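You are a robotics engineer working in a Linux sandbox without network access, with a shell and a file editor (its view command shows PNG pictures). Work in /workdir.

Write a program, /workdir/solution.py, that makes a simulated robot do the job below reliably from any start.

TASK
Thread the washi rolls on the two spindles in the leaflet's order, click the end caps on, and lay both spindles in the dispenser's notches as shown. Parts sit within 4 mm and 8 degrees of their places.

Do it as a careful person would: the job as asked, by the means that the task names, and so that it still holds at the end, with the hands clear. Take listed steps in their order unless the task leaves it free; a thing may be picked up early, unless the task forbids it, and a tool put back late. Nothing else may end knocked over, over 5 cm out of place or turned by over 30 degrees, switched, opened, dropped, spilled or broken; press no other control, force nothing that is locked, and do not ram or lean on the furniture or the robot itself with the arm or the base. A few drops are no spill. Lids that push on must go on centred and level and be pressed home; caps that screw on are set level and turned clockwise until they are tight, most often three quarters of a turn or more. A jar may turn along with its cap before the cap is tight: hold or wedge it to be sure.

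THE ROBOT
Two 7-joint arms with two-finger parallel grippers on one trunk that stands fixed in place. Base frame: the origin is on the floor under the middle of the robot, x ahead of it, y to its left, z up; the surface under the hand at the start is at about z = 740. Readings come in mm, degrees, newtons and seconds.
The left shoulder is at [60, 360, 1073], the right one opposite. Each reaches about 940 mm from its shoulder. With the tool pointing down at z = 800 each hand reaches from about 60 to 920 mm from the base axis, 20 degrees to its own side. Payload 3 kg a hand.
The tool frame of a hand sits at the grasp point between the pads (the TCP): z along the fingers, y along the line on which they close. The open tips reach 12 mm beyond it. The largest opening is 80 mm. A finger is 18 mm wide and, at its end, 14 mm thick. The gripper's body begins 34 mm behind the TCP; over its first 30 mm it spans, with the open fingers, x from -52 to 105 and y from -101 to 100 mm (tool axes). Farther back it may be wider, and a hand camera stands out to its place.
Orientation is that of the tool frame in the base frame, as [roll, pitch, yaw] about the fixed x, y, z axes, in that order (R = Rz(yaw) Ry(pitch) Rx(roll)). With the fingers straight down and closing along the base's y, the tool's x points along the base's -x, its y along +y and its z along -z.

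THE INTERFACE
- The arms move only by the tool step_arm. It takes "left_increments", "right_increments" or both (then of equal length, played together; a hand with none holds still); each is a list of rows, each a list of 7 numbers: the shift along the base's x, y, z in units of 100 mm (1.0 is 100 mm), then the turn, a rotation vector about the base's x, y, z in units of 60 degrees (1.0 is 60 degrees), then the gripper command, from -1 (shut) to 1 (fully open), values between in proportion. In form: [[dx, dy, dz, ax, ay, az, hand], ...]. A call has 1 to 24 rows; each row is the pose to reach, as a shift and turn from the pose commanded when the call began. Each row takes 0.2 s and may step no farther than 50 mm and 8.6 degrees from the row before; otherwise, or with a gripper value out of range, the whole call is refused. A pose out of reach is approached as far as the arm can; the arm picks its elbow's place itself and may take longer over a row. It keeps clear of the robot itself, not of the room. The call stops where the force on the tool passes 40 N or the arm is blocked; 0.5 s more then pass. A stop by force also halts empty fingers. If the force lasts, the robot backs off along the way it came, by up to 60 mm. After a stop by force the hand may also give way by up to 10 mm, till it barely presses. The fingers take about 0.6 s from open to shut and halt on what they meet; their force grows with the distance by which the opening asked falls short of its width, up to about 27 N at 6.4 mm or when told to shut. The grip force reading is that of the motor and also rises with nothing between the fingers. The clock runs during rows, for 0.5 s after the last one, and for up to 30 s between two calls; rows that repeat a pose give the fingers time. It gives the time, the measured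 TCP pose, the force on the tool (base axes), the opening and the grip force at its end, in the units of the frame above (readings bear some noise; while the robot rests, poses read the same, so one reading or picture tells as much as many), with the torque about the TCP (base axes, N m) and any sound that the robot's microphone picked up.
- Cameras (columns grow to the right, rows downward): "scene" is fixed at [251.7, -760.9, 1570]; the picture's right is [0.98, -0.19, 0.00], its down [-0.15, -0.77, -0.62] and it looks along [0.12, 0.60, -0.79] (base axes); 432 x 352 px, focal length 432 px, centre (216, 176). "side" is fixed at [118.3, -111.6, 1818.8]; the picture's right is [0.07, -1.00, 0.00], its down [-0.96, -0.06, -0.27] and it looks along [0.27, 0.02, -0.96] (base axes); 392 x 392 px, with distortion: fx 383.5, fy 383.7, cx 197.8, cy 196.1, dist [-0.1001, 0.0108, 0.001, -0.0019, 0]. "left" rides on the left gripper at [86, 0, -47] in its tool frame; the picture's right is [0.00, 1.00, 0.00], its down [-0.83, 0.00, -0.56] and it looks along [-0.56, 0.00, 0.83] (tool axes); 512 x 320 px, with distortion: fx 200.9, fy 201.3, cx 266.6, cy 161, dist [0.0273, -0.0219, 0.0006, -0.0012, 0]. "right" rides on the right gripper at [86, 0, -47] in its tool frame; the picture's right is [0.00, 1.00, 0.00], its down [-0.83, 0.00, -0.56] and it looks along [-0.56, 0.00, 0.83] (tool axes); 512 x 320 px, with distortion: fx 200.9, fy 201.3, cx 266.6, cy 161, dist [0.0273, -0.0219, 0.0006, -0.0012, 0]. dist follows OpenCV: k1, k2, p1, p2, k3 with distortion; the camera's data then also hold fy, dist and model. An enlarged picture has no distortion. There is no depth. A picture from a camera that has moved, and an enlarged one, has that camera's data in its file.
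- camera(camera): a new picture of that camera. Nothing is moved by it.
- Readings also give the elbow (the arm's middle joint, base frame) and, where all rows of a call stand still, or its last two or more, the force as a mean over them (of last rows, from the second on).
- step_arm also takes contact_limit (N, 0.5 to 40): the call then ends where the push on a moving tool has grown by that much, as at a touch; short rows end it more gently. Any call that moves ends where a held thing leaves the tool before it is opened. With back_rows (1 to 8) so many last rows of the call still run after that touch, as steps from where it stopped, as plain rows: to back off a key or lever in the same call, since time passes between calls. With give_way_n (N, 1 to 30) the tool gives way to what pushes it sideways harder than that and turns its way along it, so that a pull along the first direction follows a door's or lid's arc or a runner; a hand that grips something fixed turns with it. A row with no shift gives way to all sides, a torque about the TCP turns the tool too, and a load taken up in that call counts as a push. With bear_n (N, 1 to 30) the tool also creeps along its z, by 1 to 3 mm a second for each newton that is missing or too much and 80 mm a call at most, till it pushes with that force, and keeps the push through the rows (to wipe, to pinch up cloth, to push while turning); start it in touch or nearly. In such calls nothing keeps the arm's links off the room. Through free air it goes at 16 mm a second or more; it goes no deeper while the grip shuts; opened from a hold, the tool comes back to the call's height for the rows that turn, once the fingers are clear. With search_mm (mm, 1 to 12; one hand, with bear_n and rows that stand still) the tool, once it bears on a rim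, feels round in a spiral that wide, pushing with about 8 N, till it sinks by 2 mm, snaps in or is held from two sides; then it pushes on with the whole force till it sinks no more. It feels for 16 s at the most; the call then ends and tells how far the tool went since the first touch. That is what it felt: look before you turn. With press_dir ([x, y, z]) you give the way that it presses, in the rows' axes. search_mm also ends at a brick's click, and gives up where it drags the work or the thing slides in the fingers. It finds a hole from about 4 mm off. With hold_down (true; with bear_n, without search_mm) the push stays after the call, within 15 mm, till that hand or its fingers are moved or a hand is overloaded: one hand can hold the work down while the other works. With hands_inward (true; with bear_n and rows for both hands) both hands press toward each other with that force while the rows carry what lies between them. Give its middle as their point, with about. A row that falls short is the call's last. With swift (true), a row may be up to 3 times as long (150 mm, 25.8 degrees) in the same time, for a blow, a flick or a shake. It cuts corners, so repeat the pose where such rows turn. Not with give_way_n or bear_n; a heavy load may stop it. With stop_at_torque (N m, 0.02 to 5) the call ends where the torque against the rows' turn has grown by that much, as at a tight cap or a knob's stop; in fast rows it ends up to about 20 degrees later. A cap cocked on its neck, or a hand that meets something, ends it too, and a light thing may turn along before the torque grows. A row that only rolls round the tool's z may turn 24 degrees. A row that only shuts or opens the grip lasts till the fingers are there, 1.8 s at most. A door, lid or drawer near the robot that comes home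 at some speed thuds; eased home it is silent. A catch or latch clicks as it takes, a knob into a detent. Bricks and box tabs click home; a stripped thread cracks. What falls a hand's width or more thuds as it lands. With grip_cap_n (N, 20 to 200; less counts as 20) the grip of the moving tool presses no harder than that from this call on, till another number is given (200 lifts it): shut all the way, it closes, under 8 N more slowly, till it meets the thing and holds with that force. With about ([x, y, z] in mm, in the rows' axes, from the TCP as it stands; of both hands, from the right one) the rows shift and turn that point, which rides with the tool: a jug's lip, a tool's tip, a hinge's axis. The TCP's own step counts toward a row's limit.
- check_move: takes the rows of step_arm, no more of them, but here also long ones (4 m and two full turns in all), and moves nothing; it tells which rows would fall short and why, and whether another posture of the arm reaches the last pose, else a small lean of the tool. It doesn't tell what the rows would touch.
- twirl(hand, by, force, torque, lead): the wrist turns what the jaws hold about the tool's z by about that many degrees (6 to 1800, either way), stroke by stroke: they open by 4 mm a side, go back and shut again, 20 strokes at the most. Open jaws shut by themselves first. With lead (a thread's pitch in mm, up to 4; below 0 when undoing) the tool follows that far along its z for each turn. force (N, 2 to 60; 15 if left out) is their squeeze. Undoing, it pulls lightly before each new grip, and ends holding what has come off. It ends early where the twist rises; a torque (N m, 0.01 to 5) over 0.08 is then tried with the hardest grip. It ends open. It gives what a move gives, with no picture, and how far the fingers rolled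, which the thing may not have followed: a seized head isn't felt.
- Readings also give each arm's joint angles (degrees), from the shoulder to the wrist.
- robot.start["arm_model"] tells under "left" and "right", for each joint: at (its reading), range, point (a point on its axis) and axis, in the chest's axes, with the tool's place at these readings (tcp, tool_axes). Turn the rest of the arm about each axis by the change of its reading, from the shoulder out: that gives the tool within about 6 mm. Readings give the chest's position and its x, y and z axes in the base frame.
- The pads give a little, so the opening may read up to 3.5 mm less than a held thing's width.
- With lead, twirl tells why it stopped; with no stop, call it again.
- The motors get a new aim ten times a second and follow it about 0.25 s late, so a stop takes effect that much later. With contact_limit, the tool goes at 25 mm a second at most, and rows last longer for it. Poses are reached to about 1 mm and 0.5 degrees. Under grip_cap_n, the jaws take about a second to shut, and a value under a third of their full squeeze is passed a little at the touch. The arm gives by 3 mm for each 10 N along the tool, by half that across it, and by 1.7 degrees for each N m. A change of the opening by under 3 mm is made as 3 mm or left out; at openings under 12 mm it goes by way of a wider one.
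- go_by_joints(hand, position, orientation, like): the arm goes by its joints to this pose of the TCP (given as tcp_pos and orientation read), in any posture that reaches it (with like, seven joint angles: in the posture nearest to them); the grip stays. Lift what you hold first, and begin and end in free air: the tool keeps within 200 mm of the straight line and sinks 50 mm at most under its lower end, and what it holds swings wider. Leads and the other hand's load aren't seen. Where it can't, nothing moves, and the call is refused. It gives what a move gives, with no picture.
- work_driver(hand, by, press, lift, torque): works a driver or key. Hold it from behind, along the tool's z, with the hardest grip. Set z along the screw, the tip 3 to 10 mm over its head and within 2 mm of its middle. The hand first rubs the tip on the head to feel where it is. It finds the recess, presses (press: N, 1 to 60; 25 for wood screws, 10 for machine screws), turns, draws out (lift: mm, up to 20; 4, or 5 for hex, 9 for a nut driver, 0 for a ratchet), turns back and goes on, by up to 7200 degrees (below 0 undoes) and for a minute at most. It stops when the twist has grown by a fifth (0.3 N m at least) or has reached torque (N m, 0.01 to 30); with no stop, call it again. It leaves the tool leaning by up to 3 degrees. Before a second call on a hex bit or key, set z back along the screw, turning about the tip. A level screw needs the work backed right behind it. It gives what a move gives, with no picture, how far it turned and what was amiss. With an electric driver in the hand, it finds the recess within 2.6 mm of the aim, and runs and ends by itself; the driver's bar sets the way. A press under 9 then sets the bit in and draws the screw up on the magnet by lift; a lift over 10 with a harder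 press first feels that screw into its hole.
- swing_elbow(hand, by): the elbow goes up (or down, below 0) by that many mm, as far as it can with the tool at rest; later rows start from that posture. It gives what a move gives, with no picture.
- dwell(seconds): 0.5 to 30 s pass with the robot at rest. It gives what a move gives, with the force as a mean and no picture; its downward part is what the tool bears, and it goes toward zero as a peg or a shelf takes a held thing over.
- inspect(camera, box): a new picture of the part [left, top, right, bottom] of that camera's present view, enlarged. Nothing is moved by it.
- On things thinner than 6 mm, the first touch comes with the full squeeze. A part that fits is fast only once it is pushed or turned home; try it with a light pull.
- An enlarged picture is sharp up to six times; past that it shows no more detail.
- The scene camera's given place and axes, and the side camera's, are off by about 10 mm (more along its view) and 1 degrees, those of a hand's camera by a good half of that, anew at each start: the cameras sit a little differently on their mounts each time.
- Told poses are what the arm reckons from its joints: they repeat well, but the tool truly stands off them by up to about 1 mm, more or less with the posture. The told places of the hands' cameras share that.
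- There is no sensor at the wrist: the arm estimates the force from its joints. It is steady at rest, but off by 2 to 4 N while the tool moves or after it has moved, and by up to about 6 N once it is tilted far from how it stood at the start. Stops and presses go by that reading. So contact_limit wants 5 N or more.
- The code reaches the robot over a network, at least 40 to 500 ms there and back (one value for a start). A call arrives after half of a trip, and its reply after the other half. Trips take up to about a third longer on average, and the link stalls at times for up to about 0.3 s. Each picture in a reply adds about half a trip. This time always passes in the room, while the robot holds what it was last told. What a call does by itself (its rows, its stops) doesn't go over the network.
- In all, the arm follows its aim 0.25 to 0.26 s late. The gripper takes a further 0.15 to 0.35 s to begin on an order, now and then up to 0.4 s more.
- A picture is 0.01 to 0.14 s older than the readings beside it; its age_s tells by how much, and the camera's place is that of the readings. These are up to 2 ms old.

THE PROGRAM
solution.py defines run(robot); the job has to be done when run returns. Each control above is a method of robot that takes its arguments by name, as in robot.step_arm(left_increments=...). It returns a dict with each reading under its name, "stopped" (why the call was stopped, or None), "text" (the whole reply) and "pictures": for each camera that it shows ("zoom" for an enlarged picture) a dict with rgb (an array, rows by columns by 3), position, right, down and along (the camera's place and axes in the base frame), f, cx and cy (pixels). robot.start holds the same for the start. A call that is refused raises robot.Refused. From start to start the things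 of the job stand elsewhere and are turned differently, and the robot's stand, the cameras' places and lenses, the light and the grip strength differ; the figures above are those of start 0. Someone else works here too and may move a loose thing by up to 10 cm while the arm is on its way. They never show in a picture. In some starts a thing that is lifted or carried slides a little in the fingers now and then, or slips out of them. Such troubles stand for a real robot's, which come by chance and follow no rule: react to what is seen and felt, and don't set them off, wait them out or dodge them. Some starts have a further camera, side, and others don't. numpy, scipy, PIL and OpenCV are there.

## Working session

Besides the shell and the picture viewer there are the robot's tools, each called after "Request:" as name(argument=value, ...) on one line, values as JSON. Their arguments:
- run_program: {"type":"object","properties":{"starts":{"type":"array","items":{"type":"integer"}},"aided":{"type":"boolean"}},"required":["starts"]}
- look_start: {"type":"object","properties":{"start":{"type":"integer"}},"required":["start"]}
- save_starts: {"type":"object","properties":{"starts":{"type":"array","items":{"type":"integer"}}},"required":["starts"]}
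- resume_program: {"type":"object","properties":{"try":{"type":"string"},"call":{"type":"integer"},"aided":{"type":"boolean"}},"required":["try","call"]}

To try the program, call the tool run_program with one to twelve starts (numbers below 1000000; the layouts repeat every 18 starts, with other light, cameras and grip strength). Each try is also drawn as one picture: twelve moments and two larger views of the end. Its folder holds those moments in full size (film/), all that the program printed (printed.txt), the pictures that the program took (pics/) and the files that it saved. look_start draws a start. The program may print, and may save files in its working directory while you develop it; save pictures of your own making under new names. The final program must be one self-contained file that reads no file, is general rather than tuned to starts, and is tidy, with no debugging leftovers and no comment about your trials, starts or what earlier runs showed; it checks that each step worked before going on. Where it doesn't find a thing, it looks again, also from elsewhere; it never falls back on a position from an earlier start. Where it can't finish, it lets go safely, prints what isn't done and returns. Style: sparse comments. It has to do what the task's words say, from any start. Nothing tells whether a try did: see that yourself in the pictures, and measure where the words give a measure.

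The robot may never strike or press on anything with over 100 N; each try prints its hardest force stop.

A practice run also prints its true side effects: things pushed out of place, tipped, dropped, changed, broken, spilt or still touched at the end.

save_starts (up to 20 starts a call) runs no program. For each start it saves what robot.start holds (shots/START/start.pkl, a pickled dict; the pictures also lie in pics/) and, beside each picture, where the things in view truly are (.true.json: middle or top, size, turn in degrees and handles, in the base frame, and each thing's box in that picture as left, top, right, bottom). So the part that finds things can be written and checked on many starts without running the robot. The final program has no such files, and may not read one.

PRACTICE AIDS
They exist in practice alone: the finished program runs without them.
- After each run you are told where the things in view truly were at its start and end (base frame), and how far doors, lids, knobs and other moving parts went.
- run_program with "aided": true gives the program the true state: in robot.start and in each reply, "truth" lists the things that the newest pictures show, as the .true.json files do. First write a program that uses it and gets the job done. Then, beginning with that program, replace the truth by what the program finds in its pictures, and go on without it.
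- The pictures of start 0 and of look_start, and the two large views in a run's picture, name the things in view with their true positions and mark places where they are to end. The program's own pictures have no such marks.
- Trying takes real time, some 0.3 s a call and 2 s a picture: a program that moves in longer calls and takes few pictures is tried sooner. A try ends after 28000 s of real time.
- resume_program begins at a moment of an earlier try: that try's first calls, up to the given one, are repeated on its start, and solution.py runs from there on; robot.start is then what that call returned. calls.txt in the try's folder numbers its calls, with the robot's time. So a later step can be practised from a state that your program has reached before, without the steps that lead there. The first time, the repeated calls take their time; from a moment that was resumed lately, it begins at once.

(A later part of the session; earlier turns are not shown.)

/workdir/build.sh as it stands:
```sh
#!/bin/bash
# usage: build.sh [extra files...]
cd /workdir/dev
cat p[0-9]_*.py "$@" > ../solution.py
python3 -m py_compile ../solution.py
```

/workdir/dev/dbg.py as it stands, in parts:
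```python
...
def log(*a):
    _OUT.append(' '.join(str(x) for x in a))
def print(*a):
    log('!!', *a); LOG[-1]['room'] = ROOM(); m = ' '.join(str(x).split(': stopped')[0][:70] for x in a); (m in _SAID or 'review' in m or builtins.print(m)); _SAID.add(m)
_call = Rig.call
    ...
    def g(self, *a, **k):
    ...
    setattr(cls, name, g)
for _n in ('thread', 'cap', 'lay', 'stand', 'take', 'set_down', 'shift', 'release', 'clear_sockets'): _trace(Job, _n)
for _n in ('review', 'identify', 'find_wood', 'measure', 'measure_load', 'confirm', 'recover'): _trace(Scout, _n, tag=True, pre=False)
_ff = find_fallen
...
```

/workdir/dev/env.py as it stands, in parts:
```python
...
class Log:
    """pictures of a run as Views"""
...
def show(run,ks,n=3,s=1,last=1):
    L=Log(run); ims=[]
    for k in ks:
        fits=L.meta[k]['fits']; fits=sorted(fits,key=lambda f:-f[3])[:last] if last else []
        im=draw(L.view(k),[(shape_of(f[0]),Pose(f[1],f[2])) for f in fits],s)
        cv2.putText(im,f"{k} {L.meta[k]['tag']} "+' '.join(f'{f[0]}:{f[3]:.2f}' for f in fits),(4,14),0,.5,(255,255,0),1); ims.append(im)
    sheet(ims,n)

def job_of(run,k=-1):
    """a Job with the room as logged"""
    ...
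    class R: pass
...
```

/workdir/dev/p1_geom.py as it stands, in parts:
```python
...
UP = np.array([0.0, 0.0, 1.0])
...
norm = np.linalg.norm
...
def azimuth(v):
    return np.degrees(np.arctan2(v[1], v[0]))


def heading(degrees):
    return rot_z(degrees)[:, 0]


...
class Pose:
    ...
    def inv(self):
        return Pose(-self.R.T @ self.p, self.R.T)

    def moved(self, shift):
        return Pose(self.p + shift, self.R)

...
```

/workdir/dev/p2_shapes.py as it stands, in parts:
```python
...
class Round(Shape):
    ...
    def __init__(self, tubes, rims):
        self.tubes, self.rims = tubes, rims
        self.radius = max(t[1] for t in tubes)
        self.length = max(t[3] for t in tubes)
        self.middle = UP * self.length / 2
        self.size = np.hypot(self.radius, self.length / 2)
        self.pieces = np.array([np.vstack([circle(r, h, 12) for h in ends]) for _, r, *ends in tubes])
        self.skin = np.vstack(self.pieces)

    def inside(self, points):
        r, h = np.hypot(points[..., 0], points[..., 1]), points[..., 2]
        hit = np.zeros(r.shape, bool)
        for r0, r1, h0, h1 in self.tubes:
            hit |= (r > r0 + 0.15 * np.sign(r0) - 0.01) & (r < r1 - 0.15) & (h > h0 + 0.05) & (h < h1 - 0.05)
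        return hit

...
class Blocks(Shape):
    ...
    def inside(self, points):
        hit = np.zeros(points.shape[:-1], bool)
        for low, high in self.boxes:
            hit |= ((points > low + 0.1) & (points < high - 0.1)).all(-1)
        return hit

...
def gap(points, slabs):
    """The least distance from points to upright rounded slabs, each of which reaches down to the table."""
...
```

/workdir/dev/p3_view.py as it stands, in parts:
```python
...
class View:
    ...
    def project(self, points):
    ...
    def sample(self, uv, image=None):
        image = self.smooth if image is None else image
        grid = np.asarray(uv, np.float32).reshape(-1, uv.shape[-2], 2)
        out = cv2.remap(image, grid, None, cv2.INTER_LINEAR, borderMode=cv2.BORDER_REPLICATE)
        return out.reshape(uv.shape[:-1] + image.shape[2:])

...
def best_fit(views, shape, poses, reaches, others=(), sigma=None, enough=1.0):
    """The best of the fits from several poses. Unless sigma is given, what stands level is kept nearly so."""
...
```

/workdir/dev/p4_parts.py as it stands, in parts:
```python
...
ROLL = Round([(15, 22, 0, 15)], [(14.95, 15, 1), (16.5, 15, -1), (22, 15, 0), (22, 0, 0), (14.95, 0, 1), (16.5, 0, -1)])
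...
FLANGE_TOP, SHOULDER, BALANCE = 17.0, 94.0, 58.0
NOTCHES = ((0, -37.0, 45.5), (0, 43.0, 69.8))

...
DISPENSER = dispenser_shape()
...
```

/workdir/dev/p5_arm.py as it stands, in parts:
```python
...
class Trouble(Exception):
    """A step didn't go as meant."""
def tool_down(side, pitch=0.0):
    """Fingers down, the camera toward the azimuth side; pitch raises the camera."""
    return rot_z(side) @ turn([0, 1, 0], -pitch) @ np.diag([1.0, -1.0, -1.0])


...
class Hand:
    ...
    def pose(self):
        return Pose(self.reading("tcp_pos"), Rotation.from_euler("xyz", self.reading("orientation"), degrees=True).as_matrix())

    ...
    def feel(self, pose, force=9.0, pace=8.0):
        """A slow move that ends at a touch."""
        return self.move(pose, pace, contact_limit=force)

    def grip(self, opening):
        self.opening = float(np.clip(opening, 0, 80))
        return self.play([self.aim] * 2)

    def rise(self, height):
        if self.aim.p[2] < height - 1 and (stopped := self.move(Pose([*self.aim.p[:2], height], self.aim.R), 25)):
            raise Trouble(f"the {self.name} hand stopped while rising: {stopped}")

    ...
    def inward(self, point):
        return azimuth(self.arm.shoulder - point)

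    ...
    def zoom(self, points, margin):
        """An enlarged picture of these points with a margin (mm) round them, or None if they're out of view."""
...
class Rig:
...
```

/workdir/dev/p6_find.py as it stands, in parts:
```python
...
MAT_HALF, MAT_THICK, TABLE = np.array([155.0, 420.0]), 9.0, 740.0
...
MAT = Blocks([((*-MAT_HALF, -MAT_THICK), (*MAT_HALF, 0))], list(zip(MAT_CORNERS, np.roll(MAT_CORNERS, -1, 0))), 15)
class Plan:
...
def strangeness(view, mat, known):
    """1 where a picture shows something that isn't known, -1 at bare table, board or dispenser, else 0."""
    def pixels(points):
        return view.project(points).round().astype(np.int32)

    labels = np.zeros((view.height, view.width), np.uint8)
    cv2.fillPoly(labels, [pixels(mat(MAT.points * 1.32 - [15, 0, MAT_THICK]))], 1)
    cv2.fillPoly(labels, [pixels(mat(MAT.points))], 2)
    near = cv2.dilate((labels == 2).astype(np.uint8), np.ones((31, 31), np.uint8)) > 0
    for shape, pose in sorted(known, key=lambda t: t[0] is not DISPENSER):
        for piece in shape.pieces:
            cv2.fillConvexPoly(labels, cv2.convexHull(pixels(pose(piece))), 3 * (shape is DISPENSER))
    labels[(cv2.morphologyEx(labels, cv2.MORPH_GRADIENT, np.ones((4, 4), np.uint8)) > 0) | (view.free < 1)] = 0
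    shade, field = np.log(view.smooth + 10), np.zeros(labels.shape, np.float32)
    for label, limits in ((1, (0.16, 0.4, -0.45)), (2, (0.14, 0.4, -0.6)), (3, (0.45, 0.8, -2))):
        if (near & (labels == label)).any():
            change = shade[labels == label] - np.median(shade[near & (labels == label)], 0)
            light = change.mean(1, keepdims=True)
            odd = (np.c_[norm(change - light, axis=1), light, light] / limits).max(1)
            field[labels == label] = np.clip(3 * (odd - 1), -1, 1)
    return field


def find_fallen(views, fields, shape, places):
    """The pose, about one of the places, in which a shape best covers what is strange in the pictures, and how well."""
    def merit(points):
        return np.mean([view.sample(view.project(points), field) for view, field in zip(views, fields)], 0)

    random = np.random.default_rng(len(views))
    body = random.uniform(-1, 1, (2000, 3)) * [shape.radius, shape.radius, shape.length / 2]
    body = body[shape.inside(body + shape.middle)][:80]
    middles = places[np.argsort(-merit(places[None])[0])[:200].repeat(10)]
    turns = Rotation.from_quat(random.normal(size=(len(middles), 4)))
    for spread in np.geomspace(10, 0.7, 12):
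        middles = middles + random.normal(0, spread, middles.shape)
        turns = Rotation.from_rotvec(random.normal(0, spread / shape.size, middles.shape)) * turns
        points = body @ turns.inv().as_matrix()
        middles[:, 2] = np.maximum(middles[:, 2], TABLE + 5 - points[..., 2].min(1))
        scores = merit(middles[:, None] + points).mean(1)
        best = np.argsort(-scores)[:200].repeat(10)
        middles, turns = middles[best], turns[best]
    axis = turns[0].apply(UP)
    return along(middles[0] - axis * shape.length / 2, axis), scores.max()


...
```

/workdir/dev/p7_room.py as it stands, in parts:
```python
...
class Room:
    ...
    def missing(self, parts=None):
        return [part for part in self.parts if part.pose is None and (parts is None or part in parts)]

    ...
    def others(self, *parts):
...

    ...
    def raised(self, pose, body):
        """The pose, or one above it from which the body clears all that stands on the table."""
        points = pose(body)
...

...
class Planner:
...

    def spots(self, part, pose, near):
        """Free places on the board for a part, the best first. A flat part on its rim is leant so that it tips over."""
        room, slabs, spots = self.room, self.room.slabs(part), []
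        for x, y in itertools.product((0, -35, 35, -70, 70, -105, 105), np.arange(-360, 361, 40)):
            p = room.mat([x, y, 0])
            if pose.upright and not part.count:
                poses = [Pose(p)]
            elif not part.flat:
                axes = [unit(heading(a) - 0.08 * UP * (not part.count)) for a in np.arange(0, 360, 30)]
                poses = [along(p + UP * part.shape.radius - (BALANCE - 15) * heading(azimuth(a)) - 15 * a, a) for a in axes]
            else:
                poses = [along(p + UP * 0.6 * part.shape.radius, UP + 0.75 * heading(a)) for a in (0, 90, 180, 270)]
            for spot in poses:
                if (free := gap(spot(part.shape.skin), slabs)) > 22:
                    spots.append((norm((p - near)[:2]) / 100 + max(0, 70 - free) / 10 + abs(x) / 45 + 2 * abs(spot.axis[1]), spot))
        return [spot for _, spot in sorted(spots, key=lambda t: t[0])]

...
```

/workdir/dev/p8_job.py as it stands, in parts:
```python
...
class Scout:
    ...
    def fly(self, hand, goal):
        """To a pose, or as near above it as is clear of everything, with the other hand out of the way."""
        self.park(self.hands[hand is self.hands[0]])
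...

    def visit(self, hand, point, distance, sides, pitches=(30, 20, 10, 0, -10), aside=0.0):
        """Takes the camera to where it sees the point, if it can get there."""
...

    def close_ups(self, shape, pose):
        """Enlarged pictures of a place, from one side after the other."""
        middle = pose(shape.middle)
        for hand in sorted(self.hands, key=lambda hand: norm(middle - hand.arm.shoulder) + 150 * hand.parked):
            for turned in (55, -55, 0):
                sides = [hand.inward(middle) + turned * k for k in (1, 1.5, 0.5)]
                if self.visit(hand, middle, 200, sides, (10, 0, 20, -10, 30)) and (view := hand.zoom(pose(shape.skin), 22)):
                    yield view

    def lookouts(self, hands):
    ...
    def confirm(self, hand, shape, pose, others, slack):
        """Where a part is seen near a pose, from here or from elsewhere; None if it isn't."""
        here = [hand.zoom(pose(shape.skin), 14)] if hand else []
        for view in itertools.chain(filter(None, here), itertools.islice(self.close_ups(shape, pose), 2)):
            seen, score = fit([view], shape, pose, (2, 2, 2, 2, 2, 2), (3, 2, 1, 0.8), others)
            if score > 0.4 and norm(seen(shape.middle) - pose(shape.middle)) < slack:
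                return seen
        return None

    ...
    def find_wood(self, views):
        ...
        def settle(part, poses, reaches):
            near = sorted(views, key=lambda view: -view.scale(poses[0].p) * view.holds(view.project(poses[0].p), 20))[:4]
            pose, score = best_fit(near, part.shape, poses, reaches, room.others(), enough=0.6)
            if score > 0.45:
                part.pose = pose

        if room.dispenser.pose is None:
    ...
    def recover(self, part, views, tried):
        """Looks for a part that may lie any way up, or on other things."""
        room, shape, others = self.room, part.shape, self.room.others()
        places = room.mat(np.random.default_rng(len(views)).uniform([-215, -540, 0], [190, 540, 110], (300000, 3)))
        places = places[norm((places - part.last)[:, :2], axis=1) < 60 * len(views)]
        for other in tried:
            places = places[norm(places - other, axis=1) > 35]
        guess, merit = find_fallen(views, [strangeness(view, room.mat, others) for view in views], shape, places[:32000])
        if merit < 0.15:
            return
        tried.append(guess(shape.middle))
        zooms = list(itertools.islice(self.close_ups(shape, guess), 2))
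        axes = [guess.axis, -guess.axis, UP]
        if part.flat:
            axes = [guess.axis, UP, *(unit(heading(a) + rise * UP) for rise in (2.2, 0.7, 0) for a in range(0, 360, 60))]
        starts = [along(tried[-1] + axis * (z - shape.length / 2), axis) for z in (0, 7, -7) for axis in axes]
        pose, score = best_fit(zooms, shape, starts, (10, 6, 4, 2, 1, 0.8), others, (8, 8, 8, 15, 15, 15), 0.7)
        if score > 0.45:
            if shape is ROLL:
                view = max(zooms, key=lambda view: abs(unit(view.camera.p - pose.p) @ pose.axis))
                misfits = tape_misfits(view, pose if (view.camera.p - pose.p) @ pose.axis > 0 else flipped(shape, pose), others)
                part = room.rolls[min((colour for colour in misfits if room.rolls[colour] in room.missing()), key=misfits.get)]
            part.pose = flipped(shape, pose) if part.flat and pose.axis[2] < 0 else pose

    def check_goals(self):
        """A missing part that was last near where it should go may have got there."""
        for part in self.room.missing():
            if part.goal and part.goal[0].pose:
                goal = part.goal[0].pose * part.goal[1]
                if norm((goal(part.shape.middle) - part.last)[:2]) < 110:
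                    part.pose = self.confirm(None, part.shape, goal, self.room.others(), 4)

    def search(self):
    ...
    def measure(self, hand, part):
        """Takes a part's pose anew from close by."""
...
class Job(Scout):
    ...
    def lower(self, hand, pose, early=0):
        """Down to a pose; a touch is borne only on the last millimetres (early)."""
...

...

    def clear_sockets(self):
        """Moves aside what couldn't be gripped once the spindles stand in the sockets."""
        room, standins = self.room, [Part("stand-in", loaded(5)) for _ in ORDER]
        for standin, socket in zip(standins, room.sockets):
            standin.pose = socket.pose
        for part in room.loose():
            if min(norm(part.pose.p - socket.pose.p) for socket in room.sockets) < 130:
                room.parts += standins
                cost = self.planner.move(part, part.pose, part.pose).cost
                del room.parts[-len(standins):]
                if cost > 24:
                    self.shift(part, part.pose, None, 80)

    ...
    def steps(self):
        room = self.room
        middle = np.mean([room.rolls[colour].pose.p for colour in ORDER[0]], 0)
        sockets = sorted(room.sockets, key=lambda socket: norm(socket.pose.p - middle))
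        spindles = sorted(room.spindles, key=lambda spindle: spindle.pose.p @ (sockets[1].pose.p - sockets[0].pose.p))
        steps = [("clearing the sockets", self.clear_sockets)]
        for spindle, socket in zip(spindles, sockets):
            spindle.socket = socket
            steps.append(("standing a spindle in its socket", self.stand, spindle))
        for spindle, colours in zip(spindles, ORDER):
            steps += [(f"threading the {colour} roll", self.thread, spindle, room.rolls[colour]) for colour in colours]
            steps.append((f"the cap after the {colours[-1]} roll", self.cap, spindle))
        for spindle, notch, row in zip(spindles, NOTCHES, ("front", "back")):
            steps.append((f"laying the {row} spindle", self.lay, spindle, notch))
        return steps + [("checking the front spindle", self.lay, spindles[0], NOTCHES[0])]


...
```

View /workdir/v/a.png

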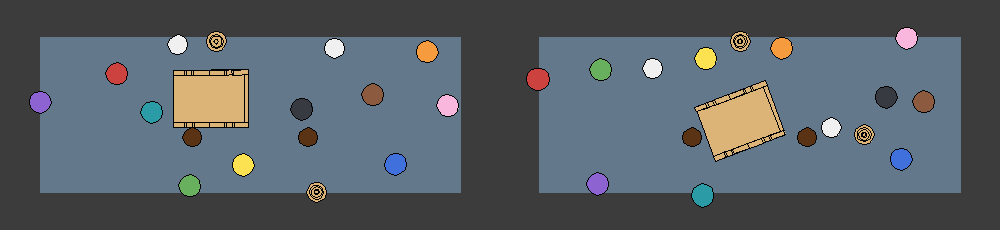

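```bash
cd /workdir/runs/012_start14; sed -n "468,944p" log.txt | grep  "fallen\|fit measure\|< \|^>\|!!\|identify" | cut -c1-150 | head -40; sed -n "468,944p" log.txt | grep "fit recover" | awk '{s=$NF; sub("s=","",s); if (s>0.45) print}' | cut -c1-150 | head; cd ../../dev; python3 - <<'E'
exec(open('env.py').read())
job=job_of('012_start14'); r=job.room.rolls['green']; print(r.pose.p,r.pose.axis)
L=Log('012_start14'); ks=[k for k,m in enumerate(L.meta) if m['tag']=='recover']; print(ks)
show('012_start14',[129,*ks[-2:]],3)
E
```

```text
      fallen ROLL views3 mid[350.3 114.5 764.4] ax[ 51.1  -0.7 -25.9] merit 0.60
      fallen ROLL views4 mid[349.2 309.2 764.9] ax[-53.3  -2.6  20.8] merit 0.43
      fallen ROLL views5 mid[346.5 409.8 763.6] ax[ 51.9  -1.1 -24.2] merit 0.44
      fallen ROLL views6 mid[340.1 435.2 765.8] ax[56.9  6.4 -2.5] merit 0.43
> thread spindle green roll
> stand spindle
  < move green roll cost 31.6 left side -0 pitch -27 cpu0.6
> shift green roll spindle
  < relay green roll cost 4.3 left spot [545.8 339.7 762.2] [0.6 0.  0.8] cpu31.8
> take green roll
      fit measure pic148 ROLL [340.6 436.  759.8] ax[54.5 -0.  17.8] d[0. 0. 0.] s=0.00
      fit measure pic148 ROLL [347.6 435.6 759.8] ax[54.6 -0.4 17.4] d[ 0.1 -0.3  0.1] s=0.02
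      fit measure pic148 ROLL [340.5 443.  759.8] ax[54.5 -0.  17.8] d[0. 0. 0.] s=0.00
      fit measure pic148 ROLL [333.  435.4 759.8] ax[54.6 -0.6 17.3] d[-0.5 -0.5  0.1] s=0.04
      fit measure pic148 ROLL [340.5 429.  759.8] ax[54.5 -0.  17.8] d[0. 0. 0.] s=0.00
!! the green roll isn't where it was
      fallen ROLL views3 mid[340.5 512.5 765. ] ax[-56.9  -0.6   7.1] merit 0.73
      fallen ROLL views4 mid[343.  516.3 765.3] ax[-56.5   0.    9.8] merit 0.67
      fallen ROLL views5 mid[342.1 509.7 765. ] ax[-55.9  -1.9  12.7] merit 0.55
> thread spindle green roll
> stand spindle
  < move green roll cost inf cpu0.2
> shift green roll spindle
  < relay green roll none cpu8.4
  < move green roll cost inf cpu0.2
!! the green roll is out of reach
      fit recover pic146 ROLL [325.2 435.4 758.3] ax[54.4 -0.  18. ] d[-8.7  0.2 -3.2] s=0.48
      fit recover pic146 ROLL [339.7 434.9 762.1] ax[54.5  0.  17.8] d[ 7.1 -0.3 -3.7] s=0.49
      fit recover pic146 ROLL [353.9 434.5 766.9] ax[-54.5  -0.  -17.8] d[ 6.3 -0.7  1.1] s=0.48
      fit recover pic146 ROLL [340.5 436.  759.8] ax[54.5 -0.  17.8] d[ 0.9  0.8 -6. ] s=0.49
      fit recover pic146 ROLL [340.4 435.1 760. ] ax[54.5 -0.  17.8] d[ 0.8 -0.2 -5.7] s=0.49
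      fit recover pic146 ROLL [326.1 435.5 755.4] ax[54.4  0.  17.9] d[-2.1  0.2 -2.1] s=0.47
      fit recover pic146 ROLL [354.6 434.7 764.9] ax[-54.5   0.  -17.8] d[ 0.  -0.6 -0.9] s=0.48
      fit recover pic156 ROLL [340.3 509.7 764.8] ax[56.8 -0.1  7.7] d[ 5.7  0.  -0.2] s=0.54
      fit recover pic156 ROLL [355.2 509.7 766.8] ax[-56.8   0.1  -7.7] d[ 5.6 -0.   1.8] s=0.53
[340.34 509.69 764.76] [ 0.99 -0.    0.13]
[136, 137, 139, 140, 142, 143, 145, 146, 152, 154, 156]
```

View /workdir/v/a.png

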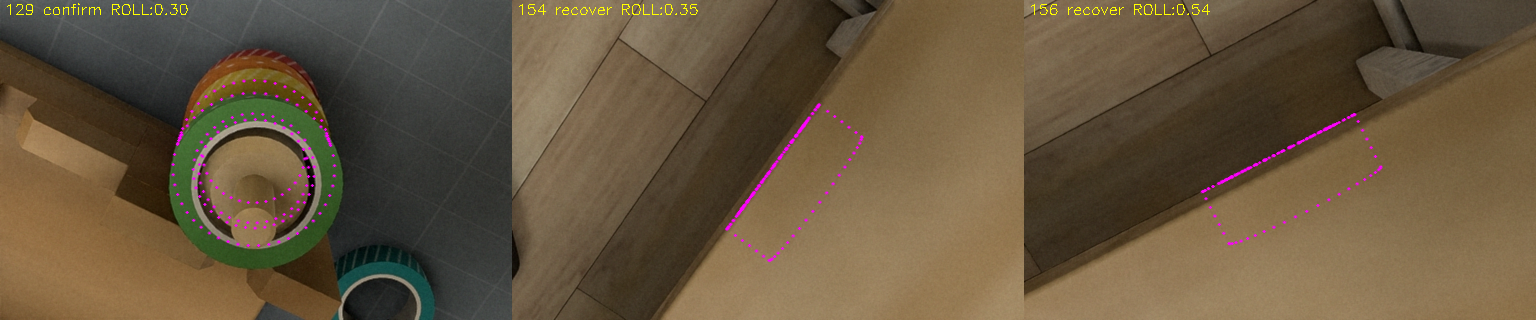

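```bash
cd /workdir/runs; for s in 11 12 17; do echo == $s; f=012_start$s/log.txt; for n in $(grep -n "left the fingers" $f | cut -d: -f1); do sed -n "$((n-1)),$((n+400))p" $f | awk 'NR<=2 {print; next} /fallen|< |^> (take|shift|set_down|release)|!!/ {print} /fit (identify|find_wood)/ {s=$NF; sub("s=","",s); if (s>0.5) print} /^> (thread|cap)/ {c++; if (c>1) exit} /^> release/ {exit}' | cut -c1-135 | head -12; done; done
```

```text
== 11
   #83 l t102 [527.7, 391.5, 934.1] [180, 0, 180] Fz0.9 w0.0 J[-1, -1, -2, 142, 0, 38, -3] stopped in row 4 (left hand): the held thing
!! the spindle left the fingers
      fit find_wood pic51 SPINDLE [530.6 391.6 749.5] ax[-0.  -0.1 57.3] d[1.2 0.6 0.2] s=0.67
  < move spindle cost 0.1 left side -180 pitch -0 cpu0.0
> take spindle
> release left
== 12
   #111 r t150 [489.7, -369.8, 956.6] [180, 0, -180] Fz-2.5 w0.0 J[-2, -9, 0, 148, 0, 41, -1] stopped in row 5 (right hand): the held t
!! the spindle left the fingers
      fit find_wood pic65 SPINDLE [ 488.4 -369.9  749.3] ax[-0.1 -0.1 57.3] d[0.3 0.8 0.4] s=0.54
  < move spindle cost 0.5 right side -180 pitch -0 cpu0.0
> take spindle
> release right
   #266 l t371 [459.0, 206.2, 899.2] [-180, -11, 157] Fz0.5 w0.0 J[8, 1, 12, 143, 0, 45, -1] stopped in row 5 (left hand): the held thi
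!! the cap left the fingers
      fit identify pic126 CAP [461.1 252.1 749.1] ax[ 0.3 -0.1 57.3] d[-1.  -0.1  0.2] s=0.84
  < move cap cost 1.6 left side 120 pitch 10 cpu0.2
> take cap
> release left
== 17
   #88 l t141 [477.8, -192.1, 855.6] [-180, 10, 130] Fz-0.4 w28.8 J[34, 38, 19, 101, -22, 33, 17] stopped in row 4 (left hand): the hel
!! the cap left the fingers
      fit identify pic58 CAP [ 478.1 -193.2  748.8] ax[ 0.1 -0.1 57.3] d[-0.5  0.5  0. ] s=0.86
  < move teal roll cost 4.6 right side -171 pitch -1 cpu1.4
  < move cap cost inf cpu3.7
> shift cap
  < relay cap cost 2.7 left spot [ 539.  -150.7  748.8] [0. 0. 1.] cpu4.2
> take cap
> set_down left
> release left
   #320 r t563 [459.3, -145.0, 899.1] [-180, -20, -150] Fz-1.2 w33.5 J[7, 10, 20, 130, -4, 59, 2] stopped in row 5 (right hand): the he
!! the blue roll left the fingers
      fit identify pic148 ROLL [ 457.9 -189.3  748.9] ax[-0.1 -0.1 57.3] d[0.4 1.5 0.1] s=0.87
  < move blue roll cost 11.3 left side 50 pitch 10 cpu2.2
> take blue roll
> release left
```

```bash
cd /workdir/dev; cat > sub.py <<'E'
def sub(p,a,b):
    s=open('/workdir/dev/'+p).read(); assert s.count(a)==1,(p,a,s.count(a)); open('/workdir/dev/'+p,'w').write(s.replace(a,b))
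E
python3 - <<'E'
from sub import sub
# close-ups take points
sub('p8_job.py','''    def close_ups(self, shape, pose):
        """Enlarged pictures of a place, from one side after the other."""
        middle = pose(shape.middle)
        for hand in sorted(self.hands, key=lambda hand: norm(middle - hand.arm.shoulder) + 150 * hand.parked):
            for turned in (55, -55, 0):
                sides = [hand.inward(middle) + turned * k for k in (1, 1.5, 0.5)]
                if self.visit(hand, middle, 200, sides, (10, 0, 20, -10, 30)) and (view := hand.zoom(pose(shape.skin), 22)):
                    yield view
''','''    def close_ups(self, points):
        """Enlarged pictures of a place from two sides, taken as they are asked for."""
        middle, count = points.mean(0), 0
        hands = sorted(self.hands, key=lambda hand: norm(middle - hand.arm.shoulder) + 150 * hand.parked)
        for hand, turned in itertools.product(hands, (55, -55, 0)):
            sides = [hand.inward(middle) + turned * k for k in (1, 1.5, 0.5)]
            if count < 2 and self.visit(hand, middle, 200, sides, (10, 0, 20, -10, 30)) and (view := hand.zoom(points, 22)):
                count += 1
                yield view
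''')
sub('p8_job.py','''        here = [hand.zoom(pose(shape.skin), 14)] if hand else []
        for view in itertools.chain(filter(None, here), itertools.islice(self.close_ups(shape, pose), 2)):
''','''        here = [hand.zoom(pose(shape.skin), 14)] if hand else []
        for view in itertools.chain(filter(None, here), self.close_ups(pose(shape.skin))):
''')
sub('p8_job.py','''zooms = list(itertools.islice(self.close_ups(shape, guess), 2))''','''zooms = list(self.close_ups(guess(shape.skin)))''')
sub('p8_job.py','''        if score > 0.45:
            if shape is ROLL:
''','''        if score > 0.45 and covered(zooms, [strangeness(view, room.mat, others) for view in zooms], pose(shape.skin) / 2 + pose(shape.middle) / 2).mean() > -0.3:
            if shape is ROLL:
''')
sub('p8_job.py','''        """A missing part that was last near where it should go may have got there."""
        for part in self.room.missing():
            if part.goal and part.goal[0].pose:
                goal = part.goal[0].pose * part.goal[1]
                if norm((goal(part.shape.middle) - part.last)[:2]) < 110:
                    part.pose = self.confirm(None, part.shape, goal, self.room.others(), 4)
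''','''        """A missing part that was last near where it should go may have got there, or be caught above it."""
        for part in self.room.missing():
            if part.goal and part.goal[0].pose:
                base, place = part.goal
                goal, shape = base.pose * place, part.shape
                if norm((goal(shape.middle) - part.last)[:2]) < 110:
                    starts = [goal.moved(z * UP) for z in np.arange(0, max(20, base.shape.skin[:, 2].max() - place.p[2] + 4), 6)]
                    zooms = list(self.close_ups(np.vstack([starts[0](shape.skin), starts[-1](shape.skin)])))
                    pose, score = best_fit(zooms, shape, starts, (5, 3, 1.5, 0.8), self.room.others(), (4, 4, 3, 8, 8, 8), 0.65)
                    part.pose = pose if score > 0.5 else None
''')
sub('p6_find.py','''[pixels(mat(MAT.points * 1.32 - [15, 0, MAT_THICK]))]''','''[pixels(mat(MAT.points * [1.2, 1.3, 0] + [8, 0, -MAT_THICK]))]''')
sub('p6_find.py','''def find_fallen(views, fields, shape, places):
    """The pose, about one of the places, in which a shape best covers what is strange in the pictures, and how well."""
    def merit(points):
        return np.mean([view.sample(view.project(points), field) for view, field in zip(views, fields)], 0)

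    random = np.random.default_rng(len(views))
    body = random.uniform(-1, 1, (2000, 3)) * [shape.radius, shape.radius, shape.length / 2]
    body = body[shape.inside(body + shape.middle)][:80]
''','''def covered(views, fields, points):
    return np.mean([view.sample(view.project(points), field) for view, field in zip(views, fields)], 0)


def find_fallen(views, fields, shape, places):
    """The pose, about one of the places, in which a shape best covers what is strange in the pictures, and how well."""
    merit, random = functools.partial(covered, views, fields), np.random.default_rng(len(views))
    body = shape.filling - shape.middle
''')
sub('p2_shapes.py','''        self.skin = np.vstack(self.pieces)
''','''        self.skin = np.vstack(self.pieces)
        spread = np.random.default_rng(0).uniform([-self.radius, -self.radius, 0], [self.radius, self.radius, self.length], (2000, 3))
        self.filling = spread[self.inside(spread)][:80]
''')
sub('p8_job.py','''        if score > 0.45 and covered(zooms, [strangeness(view, room.mat, others) for view in zooms], pose(shape.skin) / 2 + pose(shape.middle) / 2).mean() > -0.3:
''','''        fields = [strangeness(view, room.mat, others) for view in zooms]
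        if score > 0.45 and covered(zooms, fields, pose(shape.filling)).mean() > -0.2:
''')
# slide the dispenser
sub('p7_room.py','''    def spots(self, part, pose, near):
''','''    def slide(self):
        """The least shift that takes the dispenser clear of the sockets, with the hand and tool pose for doing it by a wall."""
        room, pose = self.room, self.room.dispenser.pose
        slabs, axes = room.slabs(room.dispenser), np.array([socket.pose.p for socket in room.sockets])
        for distance, way in itertools.product((10, 15, 20, 25, 30), range(0, 360, 15)):
            shift = distance * heading(way)
            if gap(axes, DISPENSER.slabs(pose.moved(shift))) > 33 and gap(pose.moved(shift)(DISPENSER.points), slabs) > 4:
                tools = [pose * Pose([x, y, 76], tool_down(side)) for x in (-52.7, 52.7) for y in (18, 64) for side in (90, 270)]
                costs = [(max(self.cost(hand, q, 24, [], slabs) for q in (tool, tool.moved(shift))), hand, tool)
                         for hand in self.hands for tool in tools]
                cost, hand, tool = min(costs, key=lambda t: t[0])
                if cost < 25:
                    return shift, hand, tool
        return None

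    def spots(self, part, pose, near):
''')
sub('p8_job.py','''    def clear_sockets(self):
''','''    def clear_dispenser(self):
        """Slides the dispenser a little aside where the rolls couldn't pass it on a spindle."""
        room, dispenser = self.room, self.room.dispenser

        def tight():
            return gap(np.array([socket.pose.p for socket in room.sockets]), DISPENSER.slabs(dispenser.pose)) < 26

        if tight() and (plan := self.planner.slide()):
            shift, hand, tool = plan
            hand.opening, grip = 24.0, dispenser.pose.inv() * tool
            self.fly(hand, tool)
            self.measure(hand, dispenser)
            self.lower(hand, dispenser.pose * grip)
            hand.grip(0)
            start = hand.pose.p
            hand.feel(hand.aim.moved(shift), 15, 3)
            dispenser.pose = dispenser.pose.moved((hand.pose.p - start) * [1, 1, 0])
            hand.grip(24)
            hand.rise(room.raised(hand.aim, hand.body()).p[2])
            self.measure(hand, dispenser)
            if tight():
                raise Trouble("the dispenser is still too near a socket")

    def clear_sockets(self):
''')
sub('p8_job.py','''        steps = [("clearing the sockets", self.clear_sockets)]
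''','''        steps = [("making room at the dispenser", self.clear_dispenser), ("clearing the sockets", self.clear_sockets)]
''')
sub('p8_job.py','''            steps.append((f"the cap after the {colours[-1]} roll", self.cap, spindle))
        for spindle, notch, row in zip(spindles, NOTCHES, ("front", "back")):
            steps.append((f"laying the {row} spindle", self.lay, spindle, notch))
''','''        steps += [(f"capping the {row} spindle", self.cap, spindle) for spindle, row in zip(spindles, ROWS)]
        steps += [(f"laying the {row} spindle", self.lay, spindle, notch) for spindle, notch, row in zip(spindles, NOTCHES, ROWS)]
''')
sub('p4_parts.py','''NOTCHES = ((0''','''ROWS, NOTCHES = ("front", "back"), ((0''')
sub('dbg.py',"'release', 'clear_sockets')","'release', 'clear_sockets', 'clear_dispenser')")
sub('dbg.py',"'confirm', 'recover')","'confirm', 'recover', 'check_goals')")
E
python3 - <<'E'
exec(open('env.py').read())
import time
for r in ('012_start14','012_start17'):
    job=job_of(r,0); t=time.time(); p=job.planner.slide(); print(p and (p[0],p[1].name,job.room.dispenser.pose.inv()(p[2].p),azimuth(p[2].R[:,0])),time.time()-t)
L=Log('012_start14'); job=job_of('012_start14'); room=job.room; g=room.rolls['green']; pose=g.pose; g.pose=None
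z=[L.view(156)]; print(covered(z,[strangeness(v,room.mat,room.others()) for v in z],pose(ROLL.filling)).mean())
sp=[s for s in room.spindles if s.count][0]; goal=sp.pose*Pose(UP*62)
z=[L.view(131),L.view(132)]
q,s=best_fit(z,ROLL,[goal.moved(k*UP) for k in range(0,60,6)],(5,3,1.5,.8),room.others(),(4,4,3,8,8,8),.65); print(q.p,q.axis,s)
E
```

```text
(array([15.,  0.,  0.]), 'right', array([-52.7,  18. ,  76. ]), np.float64(-89.31707068989019)) 0.0733025074005127
(array([-5.  , -8.66,  0.  ]), 'left', array([-52.7,  18. ,  76. ]), np.float64(110.50342315170514)) 0.07890129089355469
0.0
[504.17 134.2  826.58] [-0.16  0.02  0.99] 0.7377973778001327
```

```bash
cd /workdir/dev; cat > torture.py <<'E'

_rng, _dropped = np.random.default_rng(), {}
_mode = _rng.choice(MODES)
_call2 = Rig.call
def _torture(self, control, **a):
    hand = next((h for h in self.hands if h.part and f'{h.name}_increments' in a), None)
    if hand and 'contact_limit' not in a:
        key = f'{hand.name}_increments'; rows = a[key]; part = hand.part
        tag = (id(part), part.count)
        chance = (.3 if _mode == 'flat' else .04) if part.flat else .5 * (_mode == ('loaded' if part.count else 'bare'))
        transit = abs(rows[-1][0]) + abs(rows[-1][1]) > .3
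        if len(rows) > 3 and _dropped.get(tag, 0) < 1 and _rng.random() < chance * (1.4 if transit else .5):
            _dropped[tag] = _dropped.get(tag, 0) + 1
            k = _rng.integers(0, len(rows) - 2)
            rows = rows[:k] + [r[:6] + [(hand.span + 16) / 40 - 1] for r in rows[k:k + 5]]
            log('!! DROP', part.name, part.count)
            _call2(self, control, **{key: rows})
            r = _call2(self, control, **{key: [[0] * 6 + [rows[-1][6]]] * 3})
            return dict(r, stopped='the held thing left the tool')
    return _call2(self, control, **a)
Rig.call = _torture
E
echo "MODES = ['flat','loaded','bare']" > modes.py
python3 - <<'E'
from sub import sub
sub('dbg.py',"(m in _SAID or 'review' in m or builtins.print(m))","(m in _SAID or 'review' in m or 'left the fing' in m or 'where it was' in m or builtins.print(m))")
E
cat > t_log.py <<'E'
import sys,glob,re
for d in sorted(glob.glob(f'/workdir/runs/{sys.argv[1]}*')):
    try: L=open(d+'/log.txt').read().split('\n')
    except OSError: continue
    ev=[]
    for i,l in enumerate(L):
        if l.startswith('!!') and 'left the fing' not in l: e=re.sub(r': stopped.*|Not done.*','',l[3:]).replace('the ','')[:48]
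        elif l.startswith('> set_down'): e='sd'
        elif 'Traceback' in l: e='CRASH'
        else: continue
        if ev and ev[-1][1]==e: ev[-1][2]+=1
        else: ev.append([i+1,e,1])
    print(d.split('/')[-1],' | '.join(f"{i}:{e}"+(f' x{n}' if n>1 else '') for i,e,n in ev))
E
cd ..; ./build.sh dbg.py modes.py torture.py
```

```text
(no output)
```

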